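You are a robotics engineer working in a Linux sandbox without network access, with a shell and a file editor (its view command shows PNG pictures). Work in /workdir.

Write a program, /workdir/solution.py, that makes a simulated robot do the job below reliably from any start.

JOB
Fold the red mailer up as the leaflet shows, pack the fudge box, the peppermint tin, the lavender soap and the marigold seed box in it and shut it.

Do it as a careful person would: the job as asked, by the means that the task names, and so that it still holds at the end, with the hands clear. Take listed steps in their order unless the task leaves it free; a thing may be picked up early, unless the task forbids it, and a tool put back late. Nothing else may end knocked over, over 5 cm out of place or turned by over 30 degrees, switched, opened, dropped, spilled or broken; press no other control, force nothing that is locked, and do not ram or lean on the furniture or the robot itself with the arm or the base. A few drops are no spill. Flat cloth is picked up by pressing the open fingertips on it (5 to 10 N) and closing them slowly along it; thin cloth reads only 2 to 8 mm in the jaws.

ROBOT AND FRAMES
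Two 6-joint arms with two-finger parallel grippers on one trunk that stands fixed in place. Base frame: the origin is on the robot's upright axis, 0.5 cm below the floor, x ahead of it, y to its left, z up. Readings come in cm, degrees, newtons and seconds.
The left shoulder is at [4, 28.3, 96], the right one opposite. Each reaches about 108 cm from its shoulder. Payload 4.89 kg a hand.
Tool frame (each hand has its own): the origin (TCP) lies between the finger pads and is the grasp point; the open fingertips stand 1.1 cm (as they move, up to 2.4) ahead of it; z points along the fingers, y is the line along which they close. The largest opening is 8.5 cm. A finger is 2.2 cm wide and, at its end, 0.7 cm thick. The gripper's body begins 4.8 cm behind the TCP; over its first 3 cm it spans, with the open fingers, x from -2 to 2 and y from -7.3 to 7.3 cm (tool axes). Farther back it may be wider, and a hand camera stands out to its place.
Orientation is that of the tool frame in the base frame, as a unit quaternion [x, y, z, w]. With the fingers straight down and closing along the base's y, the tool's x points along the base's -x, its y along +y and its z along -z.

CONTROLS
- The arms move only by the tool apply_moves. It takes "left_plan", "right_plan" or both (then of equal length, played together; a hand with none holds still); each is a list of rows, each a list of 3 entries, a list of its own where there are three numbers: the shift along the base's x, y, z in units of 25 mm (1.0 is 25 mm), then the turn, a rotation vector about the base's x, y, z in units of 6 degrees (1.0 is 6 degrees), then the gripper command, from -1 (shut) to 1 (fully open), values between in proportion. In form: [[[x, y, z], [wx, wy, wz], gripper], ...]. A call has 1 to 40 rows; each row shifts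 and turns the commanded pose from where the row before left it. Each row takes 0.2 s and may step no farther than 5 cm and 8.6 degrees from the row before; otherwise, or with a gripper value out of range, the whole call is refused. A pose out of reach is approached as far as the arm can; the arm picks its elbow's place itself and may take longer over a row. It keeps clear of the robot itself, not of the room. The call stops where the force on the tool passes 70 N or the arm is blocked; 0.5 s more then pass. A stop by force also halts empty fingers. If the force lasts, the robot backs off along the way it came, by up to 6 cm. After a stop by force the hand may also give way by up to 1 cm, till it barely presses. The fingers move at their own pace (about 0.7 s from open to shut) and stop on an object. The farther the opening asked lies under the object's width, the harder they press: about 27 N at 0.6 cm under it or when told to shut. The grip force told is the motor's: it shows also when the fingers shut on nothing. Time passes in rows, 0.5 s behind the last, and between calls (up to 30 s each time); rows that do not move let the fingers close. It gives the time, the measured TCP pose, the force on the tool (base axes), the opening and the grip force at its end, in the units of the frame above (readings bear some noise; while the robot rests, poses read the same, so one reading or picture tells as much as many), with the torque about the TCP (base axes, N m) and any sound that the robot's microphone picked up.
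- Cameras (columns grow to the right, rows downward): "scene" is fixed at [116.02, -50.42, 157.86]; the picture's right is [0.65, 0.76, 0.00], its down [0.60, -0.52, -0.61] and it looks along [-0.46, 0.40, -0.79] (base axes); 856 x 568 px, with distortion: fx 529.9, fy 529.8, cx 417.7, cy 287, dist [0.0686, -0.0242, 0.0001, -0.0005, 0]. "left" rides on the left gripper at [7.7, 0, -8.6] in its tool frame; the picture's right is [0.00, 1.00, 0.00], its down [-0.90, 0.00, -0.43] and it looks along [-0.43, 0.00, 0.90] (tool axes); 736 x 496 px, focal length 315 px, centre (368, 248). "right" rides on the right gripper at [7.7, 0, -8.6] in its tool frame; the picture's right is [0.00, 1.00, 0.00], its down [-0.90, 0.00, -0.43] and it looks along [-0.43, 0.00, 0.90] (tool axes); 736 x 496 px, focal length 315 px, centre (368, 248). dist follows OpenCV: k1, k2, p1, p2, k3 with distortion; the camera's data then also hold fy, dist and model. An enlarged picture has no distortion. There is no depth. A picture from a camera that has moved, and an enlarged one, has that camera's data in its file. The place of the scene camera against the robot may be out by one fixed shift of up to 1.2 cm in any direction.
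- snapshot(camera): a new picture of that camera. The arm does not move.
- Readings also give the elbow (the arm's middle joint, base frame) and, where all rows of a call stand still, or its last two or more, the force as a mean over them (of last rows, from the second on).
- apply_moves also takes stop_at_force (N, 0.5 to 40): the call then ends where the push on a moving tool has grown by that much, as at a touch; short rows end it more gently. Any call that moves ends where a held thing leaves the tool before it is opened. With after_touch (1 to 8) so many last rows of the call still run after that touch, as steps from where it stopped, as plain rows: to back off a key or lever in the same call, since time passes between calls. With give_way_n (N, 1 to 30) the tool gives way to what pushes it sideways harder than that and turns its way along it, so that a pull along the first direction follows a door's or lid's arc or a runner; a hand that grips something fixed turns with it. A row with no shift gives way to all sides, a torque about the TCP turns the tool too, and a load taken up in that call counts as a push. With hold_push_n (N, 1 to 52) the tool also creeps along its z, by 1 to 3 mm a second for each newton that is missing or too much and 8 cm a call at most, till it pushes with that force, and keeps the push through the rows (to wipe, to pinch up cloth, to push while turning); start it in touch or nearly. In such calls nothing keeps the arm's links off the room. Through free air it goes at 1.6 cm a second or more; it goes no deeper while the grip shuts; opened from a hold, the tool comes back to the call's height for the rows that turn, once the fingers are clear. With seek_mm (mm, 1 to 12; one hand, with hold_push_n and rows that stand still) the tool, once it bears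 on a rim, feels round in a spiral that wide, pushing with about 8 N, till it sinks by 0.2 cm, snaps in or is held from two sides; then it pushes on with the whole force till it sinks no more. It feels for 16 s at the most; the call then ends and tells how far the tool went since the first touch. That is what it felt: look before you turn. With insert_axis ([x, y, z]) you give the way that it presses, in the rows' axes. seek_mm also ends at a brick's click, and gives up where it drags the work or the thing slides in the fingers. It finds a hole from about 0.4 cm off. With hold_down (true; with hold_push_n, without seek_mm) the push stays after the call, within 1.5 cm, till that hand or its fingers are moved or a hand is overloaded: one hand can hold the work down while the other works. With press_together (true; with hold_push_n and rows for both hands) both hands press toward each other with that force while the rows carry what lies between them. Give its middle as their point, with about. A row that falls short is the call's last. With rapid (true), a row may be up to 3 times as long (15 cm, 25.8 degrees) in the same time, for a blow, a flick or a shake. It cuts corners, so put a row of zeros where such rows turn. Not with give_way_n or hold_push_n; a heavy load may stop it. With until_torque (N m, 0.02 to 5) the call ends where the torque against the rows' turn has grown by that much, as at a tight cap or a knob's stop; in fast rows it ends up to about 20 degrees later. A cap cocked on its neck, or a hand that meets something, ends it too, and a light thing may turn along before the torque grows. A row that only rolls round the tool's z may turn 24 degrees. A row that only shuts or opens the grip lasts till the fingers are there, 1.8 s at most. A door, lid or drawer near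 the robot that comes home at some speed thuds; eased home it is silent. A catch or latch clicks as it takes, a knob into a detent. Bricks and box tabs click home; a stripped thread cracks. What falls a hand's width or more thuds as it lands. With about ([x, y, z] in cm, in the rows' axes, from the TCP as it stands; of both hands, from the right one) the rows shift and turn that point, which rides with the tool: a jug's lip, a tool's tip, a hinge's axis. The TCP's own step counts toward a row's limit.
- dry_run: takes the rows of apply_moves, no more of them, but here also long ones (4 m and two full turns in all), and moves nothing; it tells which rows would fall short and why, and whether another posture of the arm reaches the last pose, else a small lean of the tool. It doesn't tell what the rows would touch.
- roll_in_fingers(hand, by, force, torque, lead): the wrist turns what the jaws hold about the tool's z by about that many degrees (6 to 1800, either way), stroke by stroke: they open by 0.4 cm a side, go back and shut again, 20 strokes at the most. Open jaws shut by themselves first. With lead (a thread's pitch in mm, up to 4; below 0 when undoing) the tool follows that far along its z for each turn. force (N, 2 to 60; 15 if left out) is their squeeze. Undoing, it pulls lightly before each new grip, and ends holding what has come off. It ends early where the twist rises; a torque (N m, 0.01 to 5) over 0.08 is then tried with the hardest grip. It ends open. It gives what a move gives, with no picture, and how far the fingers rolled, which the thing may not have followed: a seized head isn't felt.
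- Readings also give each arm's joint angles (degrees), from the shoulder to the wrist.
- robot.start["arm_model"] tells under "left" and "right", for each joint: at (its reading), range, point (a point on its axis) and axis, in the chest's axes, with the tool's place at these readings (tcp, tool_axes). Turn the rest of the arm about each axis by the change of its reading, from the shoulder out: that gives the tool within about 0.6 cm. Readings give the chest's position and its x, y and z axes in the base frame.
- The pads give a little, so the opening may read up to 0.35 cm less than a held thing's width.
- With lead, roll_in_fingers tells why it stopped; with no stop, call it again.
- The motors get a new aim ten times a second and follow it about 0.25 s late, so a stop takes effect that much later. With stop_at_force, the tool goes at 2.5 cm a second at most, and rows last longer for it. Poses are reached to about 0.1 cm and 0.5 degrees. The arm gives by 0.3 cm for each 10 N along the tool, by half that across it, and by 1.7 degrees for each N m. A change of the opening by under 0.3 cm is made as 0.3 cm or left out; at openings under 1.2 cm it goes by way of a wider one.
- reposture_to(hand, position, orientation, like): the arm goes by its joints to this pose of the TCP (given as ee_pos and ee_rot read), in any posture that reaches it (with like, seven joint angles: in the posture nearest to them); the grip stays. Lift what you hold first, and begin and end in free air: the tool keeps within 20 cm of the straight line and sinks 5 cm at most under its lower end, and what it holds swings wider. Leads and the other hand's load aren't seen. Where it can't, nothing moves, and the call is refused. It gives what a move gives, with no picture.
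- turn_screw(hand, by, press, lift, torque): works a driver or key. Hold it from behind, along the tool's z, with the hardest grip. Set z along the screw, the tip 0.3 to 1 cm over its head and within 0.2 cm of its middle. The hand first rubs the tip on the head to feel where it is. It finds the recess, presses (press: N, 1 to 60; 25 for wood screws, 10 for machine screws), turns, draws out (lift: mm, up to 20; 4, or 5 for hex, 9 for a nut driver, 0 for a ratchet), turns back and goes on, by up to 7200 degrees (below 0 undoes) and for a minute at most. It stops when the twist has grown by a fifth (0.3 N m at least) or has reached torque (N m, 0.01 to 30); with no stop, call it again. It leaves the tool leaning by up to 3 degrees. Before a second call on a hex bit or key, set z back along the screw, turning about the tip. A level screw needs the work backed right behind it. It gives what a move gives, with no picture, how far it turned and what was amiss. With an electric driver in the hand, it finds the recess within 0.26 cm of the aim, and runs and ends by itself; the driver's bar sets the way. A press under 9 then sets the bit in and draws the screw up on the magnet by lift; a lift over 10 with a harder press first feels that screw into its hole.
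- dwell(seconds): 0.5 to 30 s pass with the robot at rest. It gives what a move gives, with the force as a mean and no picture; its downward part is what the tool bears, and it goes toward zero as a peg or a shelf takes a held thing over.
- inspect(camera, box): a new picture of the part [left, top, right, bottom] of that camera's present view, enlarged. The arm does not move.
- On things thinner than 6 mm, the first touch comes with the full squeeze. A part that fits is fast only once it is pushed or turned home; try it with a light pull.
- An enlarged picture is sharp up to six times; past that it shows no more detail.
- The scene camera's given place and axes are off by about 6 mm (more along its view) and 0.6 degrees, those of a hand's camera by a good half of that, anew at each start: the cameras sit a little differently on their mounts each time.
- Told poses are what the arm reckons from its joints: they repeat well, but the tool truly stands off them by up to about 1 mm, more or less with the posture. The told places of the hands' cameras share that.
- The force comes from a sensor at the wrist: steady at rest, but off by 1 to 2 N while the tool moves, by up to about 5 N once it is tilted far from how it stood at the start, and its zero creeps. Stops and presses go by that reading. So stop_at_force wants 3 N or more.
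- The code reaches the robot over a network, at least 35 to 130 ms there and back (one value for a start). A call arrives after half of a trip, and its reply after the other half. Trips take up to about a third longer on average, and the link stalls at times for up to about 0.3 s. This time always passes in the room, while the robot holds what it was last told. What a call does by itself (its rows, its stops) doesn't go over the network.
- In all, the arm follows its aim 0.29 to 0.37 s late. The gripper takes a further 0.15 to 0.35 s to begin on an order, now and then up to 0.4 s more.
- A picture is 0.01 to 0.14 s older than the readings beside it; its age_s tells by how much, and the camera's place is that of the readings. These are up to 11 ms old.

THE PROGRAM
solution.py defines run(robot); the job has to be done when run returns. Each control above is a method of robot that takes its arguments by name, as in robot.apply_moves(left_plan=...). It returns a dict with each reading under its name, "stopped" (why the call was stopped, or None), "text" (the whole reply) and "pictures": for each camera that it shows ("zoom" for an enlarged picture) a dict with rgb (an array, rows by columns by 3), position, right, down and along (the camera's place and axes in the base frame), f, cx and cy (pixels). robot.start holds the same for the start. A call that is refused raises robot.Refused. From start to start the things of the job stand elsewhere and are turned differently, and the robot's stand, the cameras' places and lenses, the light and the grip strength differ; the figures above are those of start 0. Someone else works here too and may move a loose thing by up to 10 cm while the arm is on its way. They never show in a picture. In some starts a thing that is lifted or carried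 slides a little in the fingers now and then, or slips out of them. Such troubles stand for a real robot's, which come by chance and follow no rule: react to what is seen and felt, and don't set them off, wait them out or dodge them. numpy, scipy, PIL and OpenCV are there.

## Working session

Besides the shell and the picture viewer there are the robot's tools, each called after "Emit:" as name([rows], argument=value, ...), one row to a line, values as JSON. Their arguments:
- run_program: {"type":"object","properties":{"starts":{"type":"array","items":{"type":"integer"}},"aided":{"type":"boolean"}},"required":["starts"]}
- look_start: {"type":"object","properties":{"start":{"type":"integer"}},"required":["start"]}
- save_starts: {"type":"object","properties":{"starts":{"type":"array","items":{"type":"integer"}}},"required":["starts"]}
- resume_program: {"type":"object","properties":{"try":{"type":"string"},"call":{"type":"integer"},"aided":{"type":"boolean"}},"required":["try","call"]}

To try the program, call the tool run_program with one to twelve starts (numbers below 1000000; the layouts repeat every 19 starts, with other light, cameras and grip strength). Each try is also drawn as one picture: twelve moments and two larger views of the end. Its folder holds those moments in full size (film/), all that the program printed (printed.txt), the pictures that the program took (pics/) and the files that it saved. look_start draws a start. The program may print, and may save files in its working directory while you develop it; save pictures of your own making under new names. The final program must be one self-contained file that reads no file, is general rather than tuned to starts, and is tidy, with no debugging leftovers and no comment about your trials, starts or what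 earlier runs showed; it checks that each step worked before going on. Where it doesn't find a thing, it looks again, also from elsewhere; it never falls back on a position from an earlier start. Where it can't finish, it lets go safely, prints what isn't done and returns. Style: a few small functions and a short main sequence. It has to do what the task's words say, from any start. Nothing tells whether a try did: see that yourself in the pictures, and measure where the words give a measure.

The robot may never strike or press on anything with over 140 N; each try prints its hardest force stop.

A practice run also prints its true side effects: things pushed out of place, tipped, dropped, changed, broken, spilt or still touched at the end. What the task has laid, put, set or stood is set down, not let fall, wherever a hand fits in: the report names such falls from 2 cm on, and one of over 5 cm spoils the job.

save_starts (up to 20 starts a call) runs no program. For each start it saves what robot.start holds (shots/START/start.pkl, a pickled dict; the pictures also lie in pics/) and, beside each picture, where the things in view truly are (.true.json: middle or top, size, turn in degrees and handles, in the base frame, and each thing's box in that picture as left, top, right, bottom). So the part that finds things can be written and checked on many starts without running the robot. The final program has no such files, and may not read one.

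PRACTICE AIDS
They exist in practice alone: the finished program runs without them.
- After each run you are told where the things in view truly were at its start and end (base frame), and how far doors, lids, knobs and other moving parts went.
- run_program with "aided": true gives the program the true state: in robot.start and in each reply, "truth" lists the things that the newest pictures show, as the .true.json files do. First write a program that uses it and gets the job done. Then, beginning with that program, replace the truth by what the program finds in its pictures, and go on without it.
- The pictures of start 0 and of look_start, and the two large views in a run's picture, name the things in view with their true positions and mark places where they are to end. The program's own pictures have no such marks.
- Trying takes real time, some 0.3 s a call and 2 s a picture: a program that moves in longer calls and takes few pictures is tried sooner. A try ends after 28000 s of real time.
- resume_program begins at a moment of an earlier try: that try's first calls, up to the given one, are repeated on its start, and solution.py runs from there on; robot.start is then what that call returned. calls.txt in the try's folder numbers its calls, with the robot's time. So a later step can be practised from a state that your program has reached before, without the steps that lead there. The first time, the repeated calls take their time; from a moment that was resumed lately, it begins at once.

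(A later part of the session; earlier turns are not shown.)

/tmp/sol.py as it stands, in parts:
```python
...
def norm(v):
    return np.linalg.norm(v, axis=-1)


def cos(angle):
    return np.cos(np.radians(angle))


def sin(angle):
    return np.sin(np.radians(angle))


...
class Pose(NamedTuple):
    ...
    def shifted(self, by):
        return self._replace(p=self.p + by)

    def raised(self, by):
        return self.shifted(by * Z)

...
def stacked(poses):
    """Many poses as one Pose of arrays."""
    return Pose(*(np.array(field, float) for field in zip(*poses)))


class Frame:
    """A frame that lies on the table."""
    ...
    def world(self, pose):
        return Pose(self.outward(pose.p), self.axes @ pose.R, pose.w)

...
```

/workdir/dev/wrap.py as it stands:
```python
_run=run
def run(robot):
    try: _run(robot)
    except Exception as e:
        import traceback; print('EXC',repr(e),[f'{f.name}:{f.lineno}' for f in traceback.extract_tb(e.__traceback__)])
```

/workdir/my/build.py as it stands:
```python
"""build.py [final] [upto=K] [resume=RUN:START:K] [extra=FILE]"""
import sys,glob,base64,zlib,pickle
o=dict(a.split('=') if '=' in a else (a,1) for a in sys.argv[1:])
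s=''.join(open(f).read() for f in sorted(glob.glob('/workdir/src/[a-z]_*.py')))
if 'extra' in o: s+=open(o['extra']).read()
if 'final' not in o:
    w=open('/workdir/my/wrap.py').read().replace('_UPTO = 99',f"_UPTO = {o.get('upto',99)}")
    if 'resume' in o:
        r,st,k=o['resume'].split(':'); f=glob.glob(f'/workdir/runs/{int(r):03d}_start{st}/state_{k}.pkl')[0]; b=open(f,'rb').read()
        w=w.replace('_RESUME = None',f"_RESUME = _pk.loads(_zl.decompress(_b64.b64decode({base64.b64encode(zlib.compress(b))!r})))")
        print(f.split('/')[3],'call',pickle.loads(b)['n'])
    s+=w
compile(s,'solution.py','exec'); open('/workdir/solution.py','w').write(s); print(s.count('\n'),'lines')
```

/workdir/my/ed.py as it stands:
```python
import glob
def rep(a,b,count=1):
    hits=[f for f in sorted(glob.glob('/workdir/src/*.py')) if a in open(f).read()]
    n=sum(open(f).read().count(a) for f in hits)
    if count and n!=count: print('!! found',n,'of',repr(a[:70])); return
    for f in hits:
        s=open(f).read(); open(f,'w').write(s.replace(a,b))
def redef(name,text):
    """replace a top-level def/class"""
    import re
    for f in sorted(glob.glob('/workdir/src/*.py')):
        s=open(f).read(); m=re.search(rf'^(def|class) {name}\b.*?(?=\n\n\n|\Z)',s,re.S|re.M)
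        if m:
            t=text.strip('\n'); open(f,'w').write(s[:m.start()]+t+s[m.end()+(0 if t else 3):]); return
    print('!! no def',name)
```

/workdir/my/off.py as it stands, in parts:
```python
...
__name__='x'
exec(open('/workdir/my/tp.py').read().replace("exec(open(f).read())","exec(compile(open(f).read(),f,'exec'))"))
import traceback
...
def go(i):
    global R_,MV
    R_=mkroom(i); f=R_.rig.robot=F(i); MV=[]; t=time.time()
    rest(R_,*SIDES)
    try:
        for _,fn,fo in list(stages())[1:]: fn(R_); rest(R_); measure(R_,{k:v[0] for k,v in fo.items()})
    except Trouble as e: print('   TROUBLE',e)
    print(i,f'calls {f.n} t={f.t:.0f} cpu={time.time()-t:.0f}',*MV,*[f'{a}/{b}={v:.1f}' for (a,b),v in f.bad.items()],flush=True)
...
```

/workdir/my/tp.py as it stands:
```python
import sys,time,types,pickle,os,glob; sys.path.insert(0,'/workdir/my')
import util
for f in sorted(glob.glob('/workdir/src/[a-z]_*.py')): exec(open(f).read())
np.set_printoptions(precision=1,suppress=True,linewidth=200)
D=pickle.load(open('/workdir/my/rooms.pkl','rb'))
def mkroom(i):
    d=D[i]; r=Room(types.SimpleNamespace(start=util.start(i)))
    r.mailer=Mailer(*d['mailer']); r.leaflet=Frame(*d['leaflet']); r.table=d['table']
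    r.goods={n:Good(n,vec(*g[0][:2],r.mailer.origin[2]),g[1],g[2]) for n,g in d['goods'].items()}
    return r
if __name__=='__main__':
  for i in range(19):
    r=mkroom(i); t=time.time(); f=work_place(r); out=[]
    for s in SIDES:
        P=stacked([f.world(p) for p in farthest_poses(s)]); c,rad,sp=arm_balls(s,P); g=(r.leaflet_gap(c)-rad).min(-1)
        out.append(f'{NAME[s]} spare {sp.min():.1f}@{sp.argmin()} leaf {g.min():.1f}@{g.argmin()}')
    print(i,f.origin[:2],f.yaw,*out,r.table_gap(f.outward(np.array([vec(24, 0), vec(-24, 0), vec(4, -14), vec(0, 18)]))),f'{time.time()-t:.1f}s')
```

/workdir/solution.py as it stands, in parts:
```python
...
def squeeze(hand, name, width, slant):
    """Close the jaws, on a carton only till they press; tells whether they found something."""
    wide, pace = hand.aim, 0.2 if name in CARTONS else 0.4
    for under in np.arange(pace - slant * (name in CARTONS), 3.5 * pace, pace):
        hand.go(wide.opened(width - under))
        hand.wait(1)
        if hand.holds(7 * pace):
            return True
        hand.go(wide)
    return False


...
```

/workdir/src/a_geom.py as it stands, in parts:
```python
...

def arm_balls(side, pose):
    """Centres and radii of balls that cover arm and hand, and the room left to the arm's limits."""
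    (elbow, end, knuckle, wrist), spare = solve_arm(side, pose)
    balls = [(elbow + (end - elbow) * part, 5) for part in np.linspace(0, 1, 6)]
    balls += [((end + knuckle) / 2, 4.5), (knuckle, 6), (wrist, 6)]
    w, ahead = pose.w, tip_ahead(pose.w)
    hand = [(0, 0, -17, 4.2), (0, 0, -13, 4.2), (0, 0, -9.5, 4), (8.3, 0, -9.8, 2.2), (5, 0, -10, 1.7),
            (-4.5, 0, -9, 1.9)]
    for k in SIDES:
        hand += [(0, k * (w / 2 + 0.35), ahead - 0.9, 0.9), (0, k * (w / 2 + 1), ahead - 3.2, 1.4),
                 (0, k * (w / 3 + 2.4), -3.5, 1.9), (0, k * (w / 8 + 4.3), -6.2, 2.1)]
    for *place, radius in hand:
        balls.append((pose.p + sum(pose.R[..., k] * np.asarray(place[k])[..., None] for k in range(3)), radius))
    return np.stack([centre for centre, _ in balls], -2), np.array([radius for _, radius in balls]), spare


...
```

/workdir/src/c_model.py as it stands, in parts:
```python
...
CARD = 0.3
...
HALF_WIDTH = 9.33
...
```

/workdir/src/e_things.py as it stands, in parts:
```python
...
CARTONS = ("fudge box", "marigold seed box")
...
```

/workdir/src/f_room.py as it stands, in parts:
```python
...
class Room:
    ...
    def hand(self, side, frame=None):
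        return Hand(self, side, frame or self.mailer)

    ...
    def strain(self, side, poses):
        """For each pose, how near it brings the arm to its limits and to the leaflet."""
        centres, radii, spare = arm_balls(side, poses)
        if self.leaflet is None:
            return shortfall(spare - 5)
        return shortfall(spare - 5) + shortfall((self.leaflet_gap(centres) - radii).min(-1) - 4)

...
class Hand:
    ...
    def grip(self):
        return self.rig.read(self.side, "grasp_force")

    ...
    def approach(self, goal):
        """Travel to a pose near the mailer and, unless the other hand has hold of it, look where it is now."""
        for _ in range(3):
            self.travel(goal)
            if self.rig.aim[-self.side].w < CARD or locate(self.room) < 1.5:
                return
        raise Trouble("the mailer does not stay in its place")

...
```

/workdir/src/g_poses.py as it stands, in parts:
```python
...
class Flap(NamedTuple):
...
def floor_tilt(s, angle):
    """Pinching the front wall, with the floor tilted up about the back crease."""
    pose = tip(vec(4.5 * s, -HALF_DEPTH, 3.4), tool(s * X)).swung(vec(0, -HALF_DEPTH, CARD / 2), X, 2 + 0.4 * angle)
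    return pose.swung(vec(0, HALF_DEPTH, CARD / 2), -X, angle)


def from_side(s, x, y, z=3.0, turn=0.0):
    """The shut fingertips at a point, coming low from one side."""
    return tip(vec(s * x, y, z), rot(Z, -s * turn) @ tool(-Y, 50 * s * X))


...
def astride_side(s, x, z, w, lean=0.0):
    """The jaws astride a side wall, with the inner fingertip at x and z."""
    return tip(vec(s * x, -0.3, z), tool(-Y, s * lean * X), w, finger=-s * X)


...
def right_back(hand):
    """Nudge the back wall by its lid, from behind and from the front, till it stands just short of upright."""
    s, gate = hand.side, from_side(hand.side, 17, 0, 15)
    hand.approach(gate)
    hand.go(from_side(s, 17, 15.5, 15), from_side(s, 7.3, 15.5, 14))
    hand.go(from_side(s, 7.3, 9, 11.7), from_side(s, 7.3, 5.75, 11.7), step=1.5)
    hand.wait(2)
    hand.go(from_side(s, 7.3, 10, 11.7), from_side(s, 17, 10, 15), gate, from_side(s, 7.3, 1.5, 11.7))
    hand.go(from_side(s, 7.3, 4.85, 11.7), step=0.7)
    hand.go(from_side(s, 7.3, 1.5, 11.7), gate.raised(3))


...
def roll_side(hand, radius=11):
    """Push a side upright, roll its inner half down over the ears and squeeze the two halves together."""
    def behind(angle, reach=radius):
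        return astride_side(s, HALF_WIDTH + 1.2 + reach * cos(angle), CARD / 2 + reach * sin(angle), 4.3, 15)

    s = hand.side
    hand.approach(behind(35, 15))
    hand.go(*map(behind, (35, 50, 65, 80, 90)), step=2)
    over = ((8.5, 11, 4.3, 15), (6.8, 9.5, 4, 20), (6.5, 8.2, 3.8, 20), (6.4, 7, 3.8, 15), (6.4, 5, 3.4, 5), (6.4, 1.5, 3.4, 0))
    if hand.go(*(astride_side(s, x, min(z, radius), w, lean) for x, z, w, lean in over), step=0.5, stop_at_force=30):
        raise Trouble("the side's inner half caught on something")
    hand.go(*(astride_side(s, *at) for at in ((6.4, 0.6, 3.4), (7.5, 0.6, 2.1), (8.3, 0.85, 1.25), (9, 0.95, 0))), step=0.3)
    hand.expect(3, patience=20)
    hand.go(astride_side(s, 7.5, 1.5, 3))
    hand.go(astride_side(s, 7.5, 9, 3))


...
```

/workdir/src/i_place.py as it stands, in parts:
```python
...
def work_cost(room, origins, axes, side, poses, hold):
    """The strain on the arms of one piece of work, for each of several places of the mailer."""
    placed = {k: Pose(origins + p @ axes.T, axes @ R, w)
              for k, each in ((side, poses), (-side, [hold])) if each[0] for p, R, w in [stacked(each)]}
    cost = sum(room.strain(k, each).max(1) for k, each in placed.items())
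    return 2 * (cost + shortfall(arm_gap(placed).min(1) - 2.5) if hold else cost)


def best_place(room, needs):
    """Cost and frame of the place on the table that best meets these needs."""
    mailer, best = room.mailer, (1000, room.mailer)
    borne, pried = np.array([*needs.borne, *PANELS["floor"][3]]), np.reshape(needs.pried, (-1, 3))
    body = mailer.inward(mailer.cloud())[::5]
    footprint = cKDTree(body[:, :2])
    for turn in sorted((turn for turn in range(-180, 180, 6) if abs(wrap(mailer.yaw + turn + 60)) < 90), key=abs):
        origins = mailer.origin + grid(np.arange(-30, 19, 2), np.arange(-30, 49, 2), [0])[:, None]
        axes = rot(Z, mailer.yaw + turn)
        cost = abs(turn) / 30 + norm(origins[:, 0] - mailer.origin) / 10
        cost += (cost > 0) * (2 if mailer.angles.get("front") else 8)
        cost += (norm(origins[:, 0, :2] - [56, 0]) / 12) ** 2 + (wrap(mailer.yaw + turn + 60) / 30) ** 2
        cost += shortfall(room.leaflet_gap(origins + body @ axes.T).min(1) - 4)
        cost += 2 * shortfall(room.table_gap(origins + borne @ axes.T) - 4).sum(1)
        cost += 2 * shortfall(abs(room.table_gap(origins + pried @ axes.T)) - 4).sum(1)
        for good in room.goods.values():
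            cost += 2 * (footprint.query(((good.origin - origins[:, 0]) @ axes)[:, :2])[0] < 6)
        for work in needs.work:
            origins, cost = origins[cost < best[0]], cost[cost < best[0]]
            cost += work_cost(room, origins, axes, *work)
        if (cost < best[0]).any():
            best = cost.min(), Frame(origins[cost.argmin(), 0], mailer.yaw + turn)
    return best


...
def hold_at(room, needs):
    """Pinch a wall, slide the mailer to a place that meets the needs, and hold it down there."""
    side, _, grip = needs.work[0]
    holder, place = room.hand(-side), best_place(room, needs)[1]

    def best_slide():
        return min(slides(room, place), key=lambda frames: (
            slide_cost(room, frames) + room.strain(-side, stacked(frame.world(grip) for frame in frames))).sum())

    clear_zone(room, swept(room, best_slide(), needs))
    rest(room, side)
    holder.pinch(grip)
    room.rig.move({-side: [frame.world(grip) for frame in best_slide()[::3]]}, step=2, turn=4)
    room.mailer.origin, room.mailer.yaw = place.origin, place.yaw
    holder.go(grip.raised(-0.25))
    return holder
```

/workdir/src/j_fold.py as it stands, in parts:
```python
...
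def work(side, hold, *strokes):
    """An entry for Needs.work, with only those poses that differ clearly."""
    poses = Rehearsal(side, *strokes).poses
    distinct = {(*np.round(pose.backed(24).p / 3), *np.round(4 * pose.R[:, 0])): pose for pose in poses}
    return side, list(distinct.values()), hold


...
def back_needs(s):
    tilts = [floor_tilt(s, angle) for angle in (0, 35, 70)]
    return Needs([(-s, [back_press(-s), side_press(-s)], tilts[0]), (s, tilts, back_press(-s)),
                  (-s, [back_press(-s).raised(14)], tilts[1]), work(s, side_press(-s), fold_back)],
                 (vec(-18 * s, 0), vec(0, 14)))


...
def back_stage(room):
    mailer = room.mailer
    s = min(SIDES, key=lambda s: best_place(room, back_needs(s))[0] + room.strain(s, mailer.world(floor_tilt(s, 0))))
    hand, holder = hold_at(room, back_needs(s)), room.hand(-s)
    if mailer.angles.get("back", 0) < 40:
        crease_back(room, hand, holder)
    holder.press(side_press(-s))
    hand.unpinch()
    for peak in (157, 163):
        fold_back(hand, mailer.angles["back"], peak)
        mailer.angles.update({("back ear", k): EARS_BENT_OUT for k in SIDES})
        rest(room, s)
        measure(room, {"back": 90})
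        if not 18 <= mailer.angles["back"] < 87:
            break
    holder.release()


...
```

```bash
cd /workdir && cat > /tmp/e1.py <<'EOF'
import sys; sys.path.insert(0,'/workdir/my')
from ed import *
rep('''    return np.stack([centre for centre, _ in balls], -2), np.array([radius for _, radius in balls]), spare
''','''    centres, radii = np.stack([centre for centre, _ in balls], -2), np.array([radius for _, radius in balls])
    return centres, radii, np.minimum(spare, 2 * (trunk_gap(centres) - radii).min(-1))
''')
rep('''def arm_balls(side, pose):''','''def trunk_gap(points):
    """How far these points are from the plate that carries the arms, and from the mast on it."""
    return np.minimum(norm(np.maximum(points[..., ::2] - [17, 80], 0)), norm(points[..., :2] - [-7, 0]) - 3)


def arm_balls(side, pose):''')
rep('''def best_place(room, needs):''','''def drag_cost(room, origins, turn, side, grip):
    """The strain on an arm that pinches the mailer and slides it, for each of several places."""
    mailer, parts = room.mailer, np.linspace(0, 1, 2 + abs(turn) // 12)
    poses = stacked(Frame(mailer.origin, mailer.yaw + part * turn).world(grip) for part in parts)
    return 2 * room.strain(side, poses.shifted(parts[:, None] * (origins - mailer.origin))).max(1)


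def best_place(room, needs):''')
rep('''            cost += work_cost(room, origins, axes, *work)
''','''            cost += work_cost(room, origins, axes, *work)
        if pinched:
            cost += drag_cost(room, origins, turn, -side, grip)
''')
rep('''    mailer, best = room.mailer, (1000, room.mailer)
''','''    mailer, best = room.mailer, (1000, room.mailer)
    (side, _, grip), pinched = needs.work[0], mailer.angles.get("front", 0) > 50
''')
rep('''(2 if mailer.angles.get("front") else 8)''','''(2 if pinched else 8)''')
rep('''best_place(room, back_needs(s))[0] + room.strain(s, mailer.world(floor_tilt(s, 0))))''','''best_place(room, back_needs(s))[0])''')
rep('''    for under in np.arange(pace - slant * (name in CARTONS), 3.5 * pace, pace):''','''    for under in np.arange(-0.3 - slant if name in CARTONS else pace, 3.8 * pace, pace):''')
rep('''        return astride_side(s, HALF_WIDTH + 1.2 + reach * cos(angle), CARD / 2 + reach * sin(angle), 4.3, 15)
''','''        x, z = HALF_WIDTH + 1.2 + reach * cos(angle), max(CARD / 2 + reach * sin(angle), 4.1)
        return astride_side(s, x, z, 4.3, np.interp(angle, [20, 65], [35, 15]))
''')
rep('''    hand.approach(behind(35, 15))
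    hand.go(*map(behind, (35, 50, 65, 80, 90)), step=2)''','''    hand.approach(behind(22, 15))
    hand.go(behind(20, radius + 0.7), *map(behind, (35, 50, 65, 80, 90)), step=2)''')
rep("from_side(s, 7.3, 5.75, 11.7)","from_side(s, 7.3, 5.85, 11.7)")
rep('''    holder.go(grip.raised(-0.25))
''','''    # A weak grip needs the table's help; a strong one would make the card judder on it.
    holder.go(grip.raised(-0.3 if holder.grip < 45 else 0))
''')
EOF
python3 /tmp/e1.py; cat my/off.py | head -70
```

```text
"""offline run with stubbed vision: reach, leaflet, arm-arm and route clearances"""
__name__='x'
exec(open('/workdir/my/tp.py').read().replace("exec(open(f).read())","exec(compile(open(f).read(),f,'exec'))"))
import traceback
class F:
    Refused=KeyError
    def __init__(s,i):
        s.start=util.start(i); s.P={k:Rig(s).aim[k] for k in SIDES}; s.t=0; s.n=0; s.bad={}
    def reply(s,stop=None):
        r=dict(s.start); s.n+=1; r['stopped']=stop
        st=[f.name for f in traceback.extract_stack()]
        for k,p in s.P.items():
            h=NAME[k]; r[h+'_ee_pos']=p.p; r[h+'_ee_rot']=Rotation.from_matrix(p.R).as_quat()
            r[h+'_gripper_width']=max(p.w,.93 if abs(R_.mailer.inward(p.p)[0])>7 else .3); r[h+'_grasp_force']=15; r[h+'_ft_force']=[0,0,0]
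        r['text']='heard: click, click'
        return r
    def dwell(s,seconds): s.t+=seconds; return s.reply()
    def apply_moves(s,left_plan=None,right_plan=None,**k):
        L={1:[],-1:[]}; s.t+=.6
        for i in range(len(left_plan or right_plan)):
            s.t+=.2
            for sd,pl in((-1,left_plan),(1,right_plan)):
                if pl:
                    d,rv,g=pl[i]; assert norm(d)<=2 and norm(rv)*6<8.6; p=s.P[sd]; s.P[sd]=Pose(p.p+2.5*np.array(d),rot(6*np.array(rv))@p.R,(g+1)*4.25)
                L[sd].append(s.P[sd])
        st=[f'{f.name}:{f.lineno}' for f in traceback.extract_stack()[2:-1] if f.name not in('go','move')]
        L={k:stacked(v) for k,v in L.items()}; M=dict(arms=arm_gap(L).min()-1)
        for sd,pl in((-1,left_plan),(1,right_plan)):
            if not pl: continue
            c,r,sp=arm_balls(sd,L[sd]); M[f'spare{sd}']=sp.min()-2; M[f'leaf{sd}']=(R_.leaflet_gap(c)-r).min()-1.5
            if 'travel' in st[-1]: M[f'box{sd}']=(cKDTree(R_.mailer.cloud()).query(c)[0]-r).min()-.3
            if R_.goods and not any('pick_up' in x or 'set_down' in x for x in st): M[f'goods{sd}']=(cKDTree(np.vstack([g.cloud() for g in R_.goods.values()])).query(c)[0]-r).min()-.3
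        for k_,v in M.items():
            key=([x for x in st if not x.startswith(('travel','approach','pry','bear','release','press','unpinch','pinch'))][-1].split(':')[0],k_)
            if v<s.bad.get(key,-.25): s.bad[key]=v
        if 'stop_at_force' in k and False:
            sd=1 if right_plan else -1; s.P[sd]=s.P[sd].raised(1.5); return s.reply('force')
        return s.reply()
def locate(room,*a): return 0
def measure(room,e,*a): room.mailer.angles.update(e)
def sight(*a): return True
def fit_mailer(*a,**k): return 999
Room.look=lambda s,*a:[]
_ma=move_aside
def move_aside(room,name,z):
    a=room.goods[name].origin; why=[f.name for f in traceback.extract_stack()][2][:4]; c=best_grasp(room,room.goods[name],True)[0]; _ma(room,name,z); MV.append(f'{why}{c:.0f}:{name[0]}{a[:2].round().astype(int)}>{room.goods[name].origin[:2].astype(int)}')
def calibrate(room,_c=calibrate): MV.append(f'[{room.mailer.origin[:2].astype(int)} {room.mailer.yaw:.0f}]'); _c(room)
def crease_back(room,h,o,_c=crease_back): MV.append(f's={h.side}[{room.mailer.origin[:2].astype(int)} {room.mailer.yaw:.0f}]'); _c(room,h,o)
def plan_push(*a,_c=plan_push): MV.append('P'); return _c(*a)
def lies_inside(*a): return False
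def hold_at(room,n,_c=hold_at):
    a=room.mailer.origin,room.mailer.yaw; c=best_place(room,n)[0] if V else 0; h=_c(room,n)
    if V: MV.append(f'<{c:.0f}'+('' if lies_at(room.mailer,Frame(*a)) else f' {room.mailer.origin[:2].astype(int)} {room.mailer.yaw:.0f}')+'>')
    return h
V=os.environ.get('V')
def go(i):
    global R_,MV
    R_=mkroom(i); f=R_.rig.robot=F(i); MV=[]; t=time.time()
    rest(R_,*SIDES)
    try:
        for _,fn,fo in list(stages())[1:]: fn(R_); rest(R_); measure(R_,{k:v[0] for k,v in fo.items()})
    except Trouble as e: print('   TROUBLE',e)
    print(i,f'calls {f.n} t={f.t:.0f} cpu={time.time()-t:.0f}',*MV,*[f'{a}/{b}={v:.1f}' for (a,b),v in f.bad.items()],flush=True)
for i in map(int,sys.argv[1:]): go(i)
```

```bash
cd /workdir && (V=1 python3 my/off.py 12 18 13 9 > /tmp/o1.txt 2>&1 & V=1 python3 my/off.py 14 15 11 17 > /tmp/o2.txt 2>&1; wait); cat /tmp/o1.txt /tmp/o2.txt | sed 's/  */ /g; s/\[ /[/g'
```

```text
12 calls 439 t=852 cpu=81 P fron0:f[45 -5]>[36 13] [[56 -18] -63] <7 [44 -16] -75> s=-1[[44 -16] -75] <16 [62 -20] -33> <5 [54 -12] -39> <2> rais0:f[36 13]>[30 15] <4 [52 -10] -39> <3 [52 -8] -51> <4 [52 -14] -51> <2> <5 [50 -14] -33> pack300:m[103 -9]>[85 -13]
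18 calls 427 t=811 cpu=67 P fron0:m[90 -36]>[82 -65] [[55 -19] -110] <5> s=1[[55 -19] -110] ear_0:p[45 1]>[38 -1] <5 [59 -3] -74> <0> <0> <3 [55 0] -68> <0> <0> <0> <0>
13 calls 439 t=850 cpu=73 P fron0:p[41 -7]>[32 19] fron0:l[87 -12]>[40 27] [[60 -2] -63] <3 [54 -2] -69> s=-1[[54 -2] -69] <5 [62 -8] -45> <3 [58 -4] -51> <3 [58 0] -51> <2 [56 0] -51> <2 [56 0] -63> <3 [56 -4] -63> <0> <3 [56 -6] -51> pack143:m[97 0]>[84 5]
9 calls 435 t=857 cpu=86 P fron0:p[76 -5]>[86 -75] [[72 -24] -117] back0:f[80 4]>[92 -57] <37 [70 -16] -33> s=-1[[70 -16] -33] <6 [72 -14] -39> <7 [72 -16] -75> <4> <6 [72 -16] -63> <7 [72 -14] -87> <4> <4> <4> <25 [70 -20] -111> calibrate/spare-1=-2.1
14 calls 433 t=830 cpu=71 P fron0:f[46 -18]>[90 -47] fron0:p[57 -20]>[88 -69] [[47 -17] -12] <9 [41 -21] -36> s=-1[[41 -21] -36] <5 [53 -9] -60> <2> <1> <1> <1> <1> <1> <1> <16 [55 -7] -78>
15 calls 437 t=824 cpu=74 P [[63 -3] -45] back0:p[41 14]>[32 9] <3 [59 2] -63> s=-1[[59 2] -63] <5 [65 -1] -33> <4 [59 -1] -57> <2 [59 -3] -57> <3 [55 -3] -57> <0> <3 [57 -3] -63> <0> <3 [55 -3] -51> pack311:l[103 1]>[86 -11] pack32:m[96 12]>[92 -7]
11 calls 423 t=802 cpu=71 P [[60 -3] -48] <3 [56 -1] -66> s=-1[[56 -1] -66] <5 [62 -5] -36> <3 [58 -3] -54> <2 [58 0] -54> <3 [52 -3] -54> <0> <3 [56 -5] -60> <0> <3 [54 -5] -48> pack180:l[105 -7]>[94 -11] pack20:m[93 11]>[86 9]
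17 calls 426 t=812 cpu=70 [[54 0] -109] <4 [56 0] -67> s=-1[[56 0] -67] ear_0:p[38 15]>[30 9] <5 [64 -5] -43> <3 [60 -3] -55> <3 [58 2] -55> <2 [56 0] -55> <2 [56 0] -61> <2 [58 -1] -61> <0> <3 [58 -3] -49> pack60:l[94 14]>[86 11] pack460:m[105 -10]>[86 -15]
```

```bash
cd /workdir && (python3 my/off.py 0 1 2 3 4 16 > /tmp/o1.txt 2>&1 & python3 my/off.py 5 6 7 8 10 > /tmp/o2.txt 2>&1; wait); cat /tmp/o1.txt /tmp/o2.txt | sed 's/  */ /g; s/\[ /[/g; s/calls.*cpu=[0-9]*//; s/[a-z_]*[0-9]*:[a-z]\[[^]]*\]>\[[^]]*\]//g'; python3 my/build.py
```

```text
0  P [[67 -11] -48]  s=-1[[51 -5] -72]  
1  P [[62 -1] -46] s=-1[[58 0] -64]   pick_up/spare1=-0.5 squeeze/spare1=-0.5
2  P  [[67 -5] -49] s=-1[[63 -9] -49]  
3   [[69 -3] -1]  s=-1[[55 0] -67] 
4  P  [[60 -3] -43] s=-1[[56 -1] -61]  
16  [[65 -8] 3]  s=-1[[57 -4] -63] 
5  [[73 -4] 18]   s=-1[[57 1] -66]  
6  P  [[63 -2] -48] s=-1[[57 -2] -60] 
7  [[63 -4] -36] s=-1[[57 0] -66]   
8  [[68 -9] 21]  s=-1[[54 -3] -69] 
10  P    [[63 1] -47] s=-1[[61 5] -53] 
1892 lines
```

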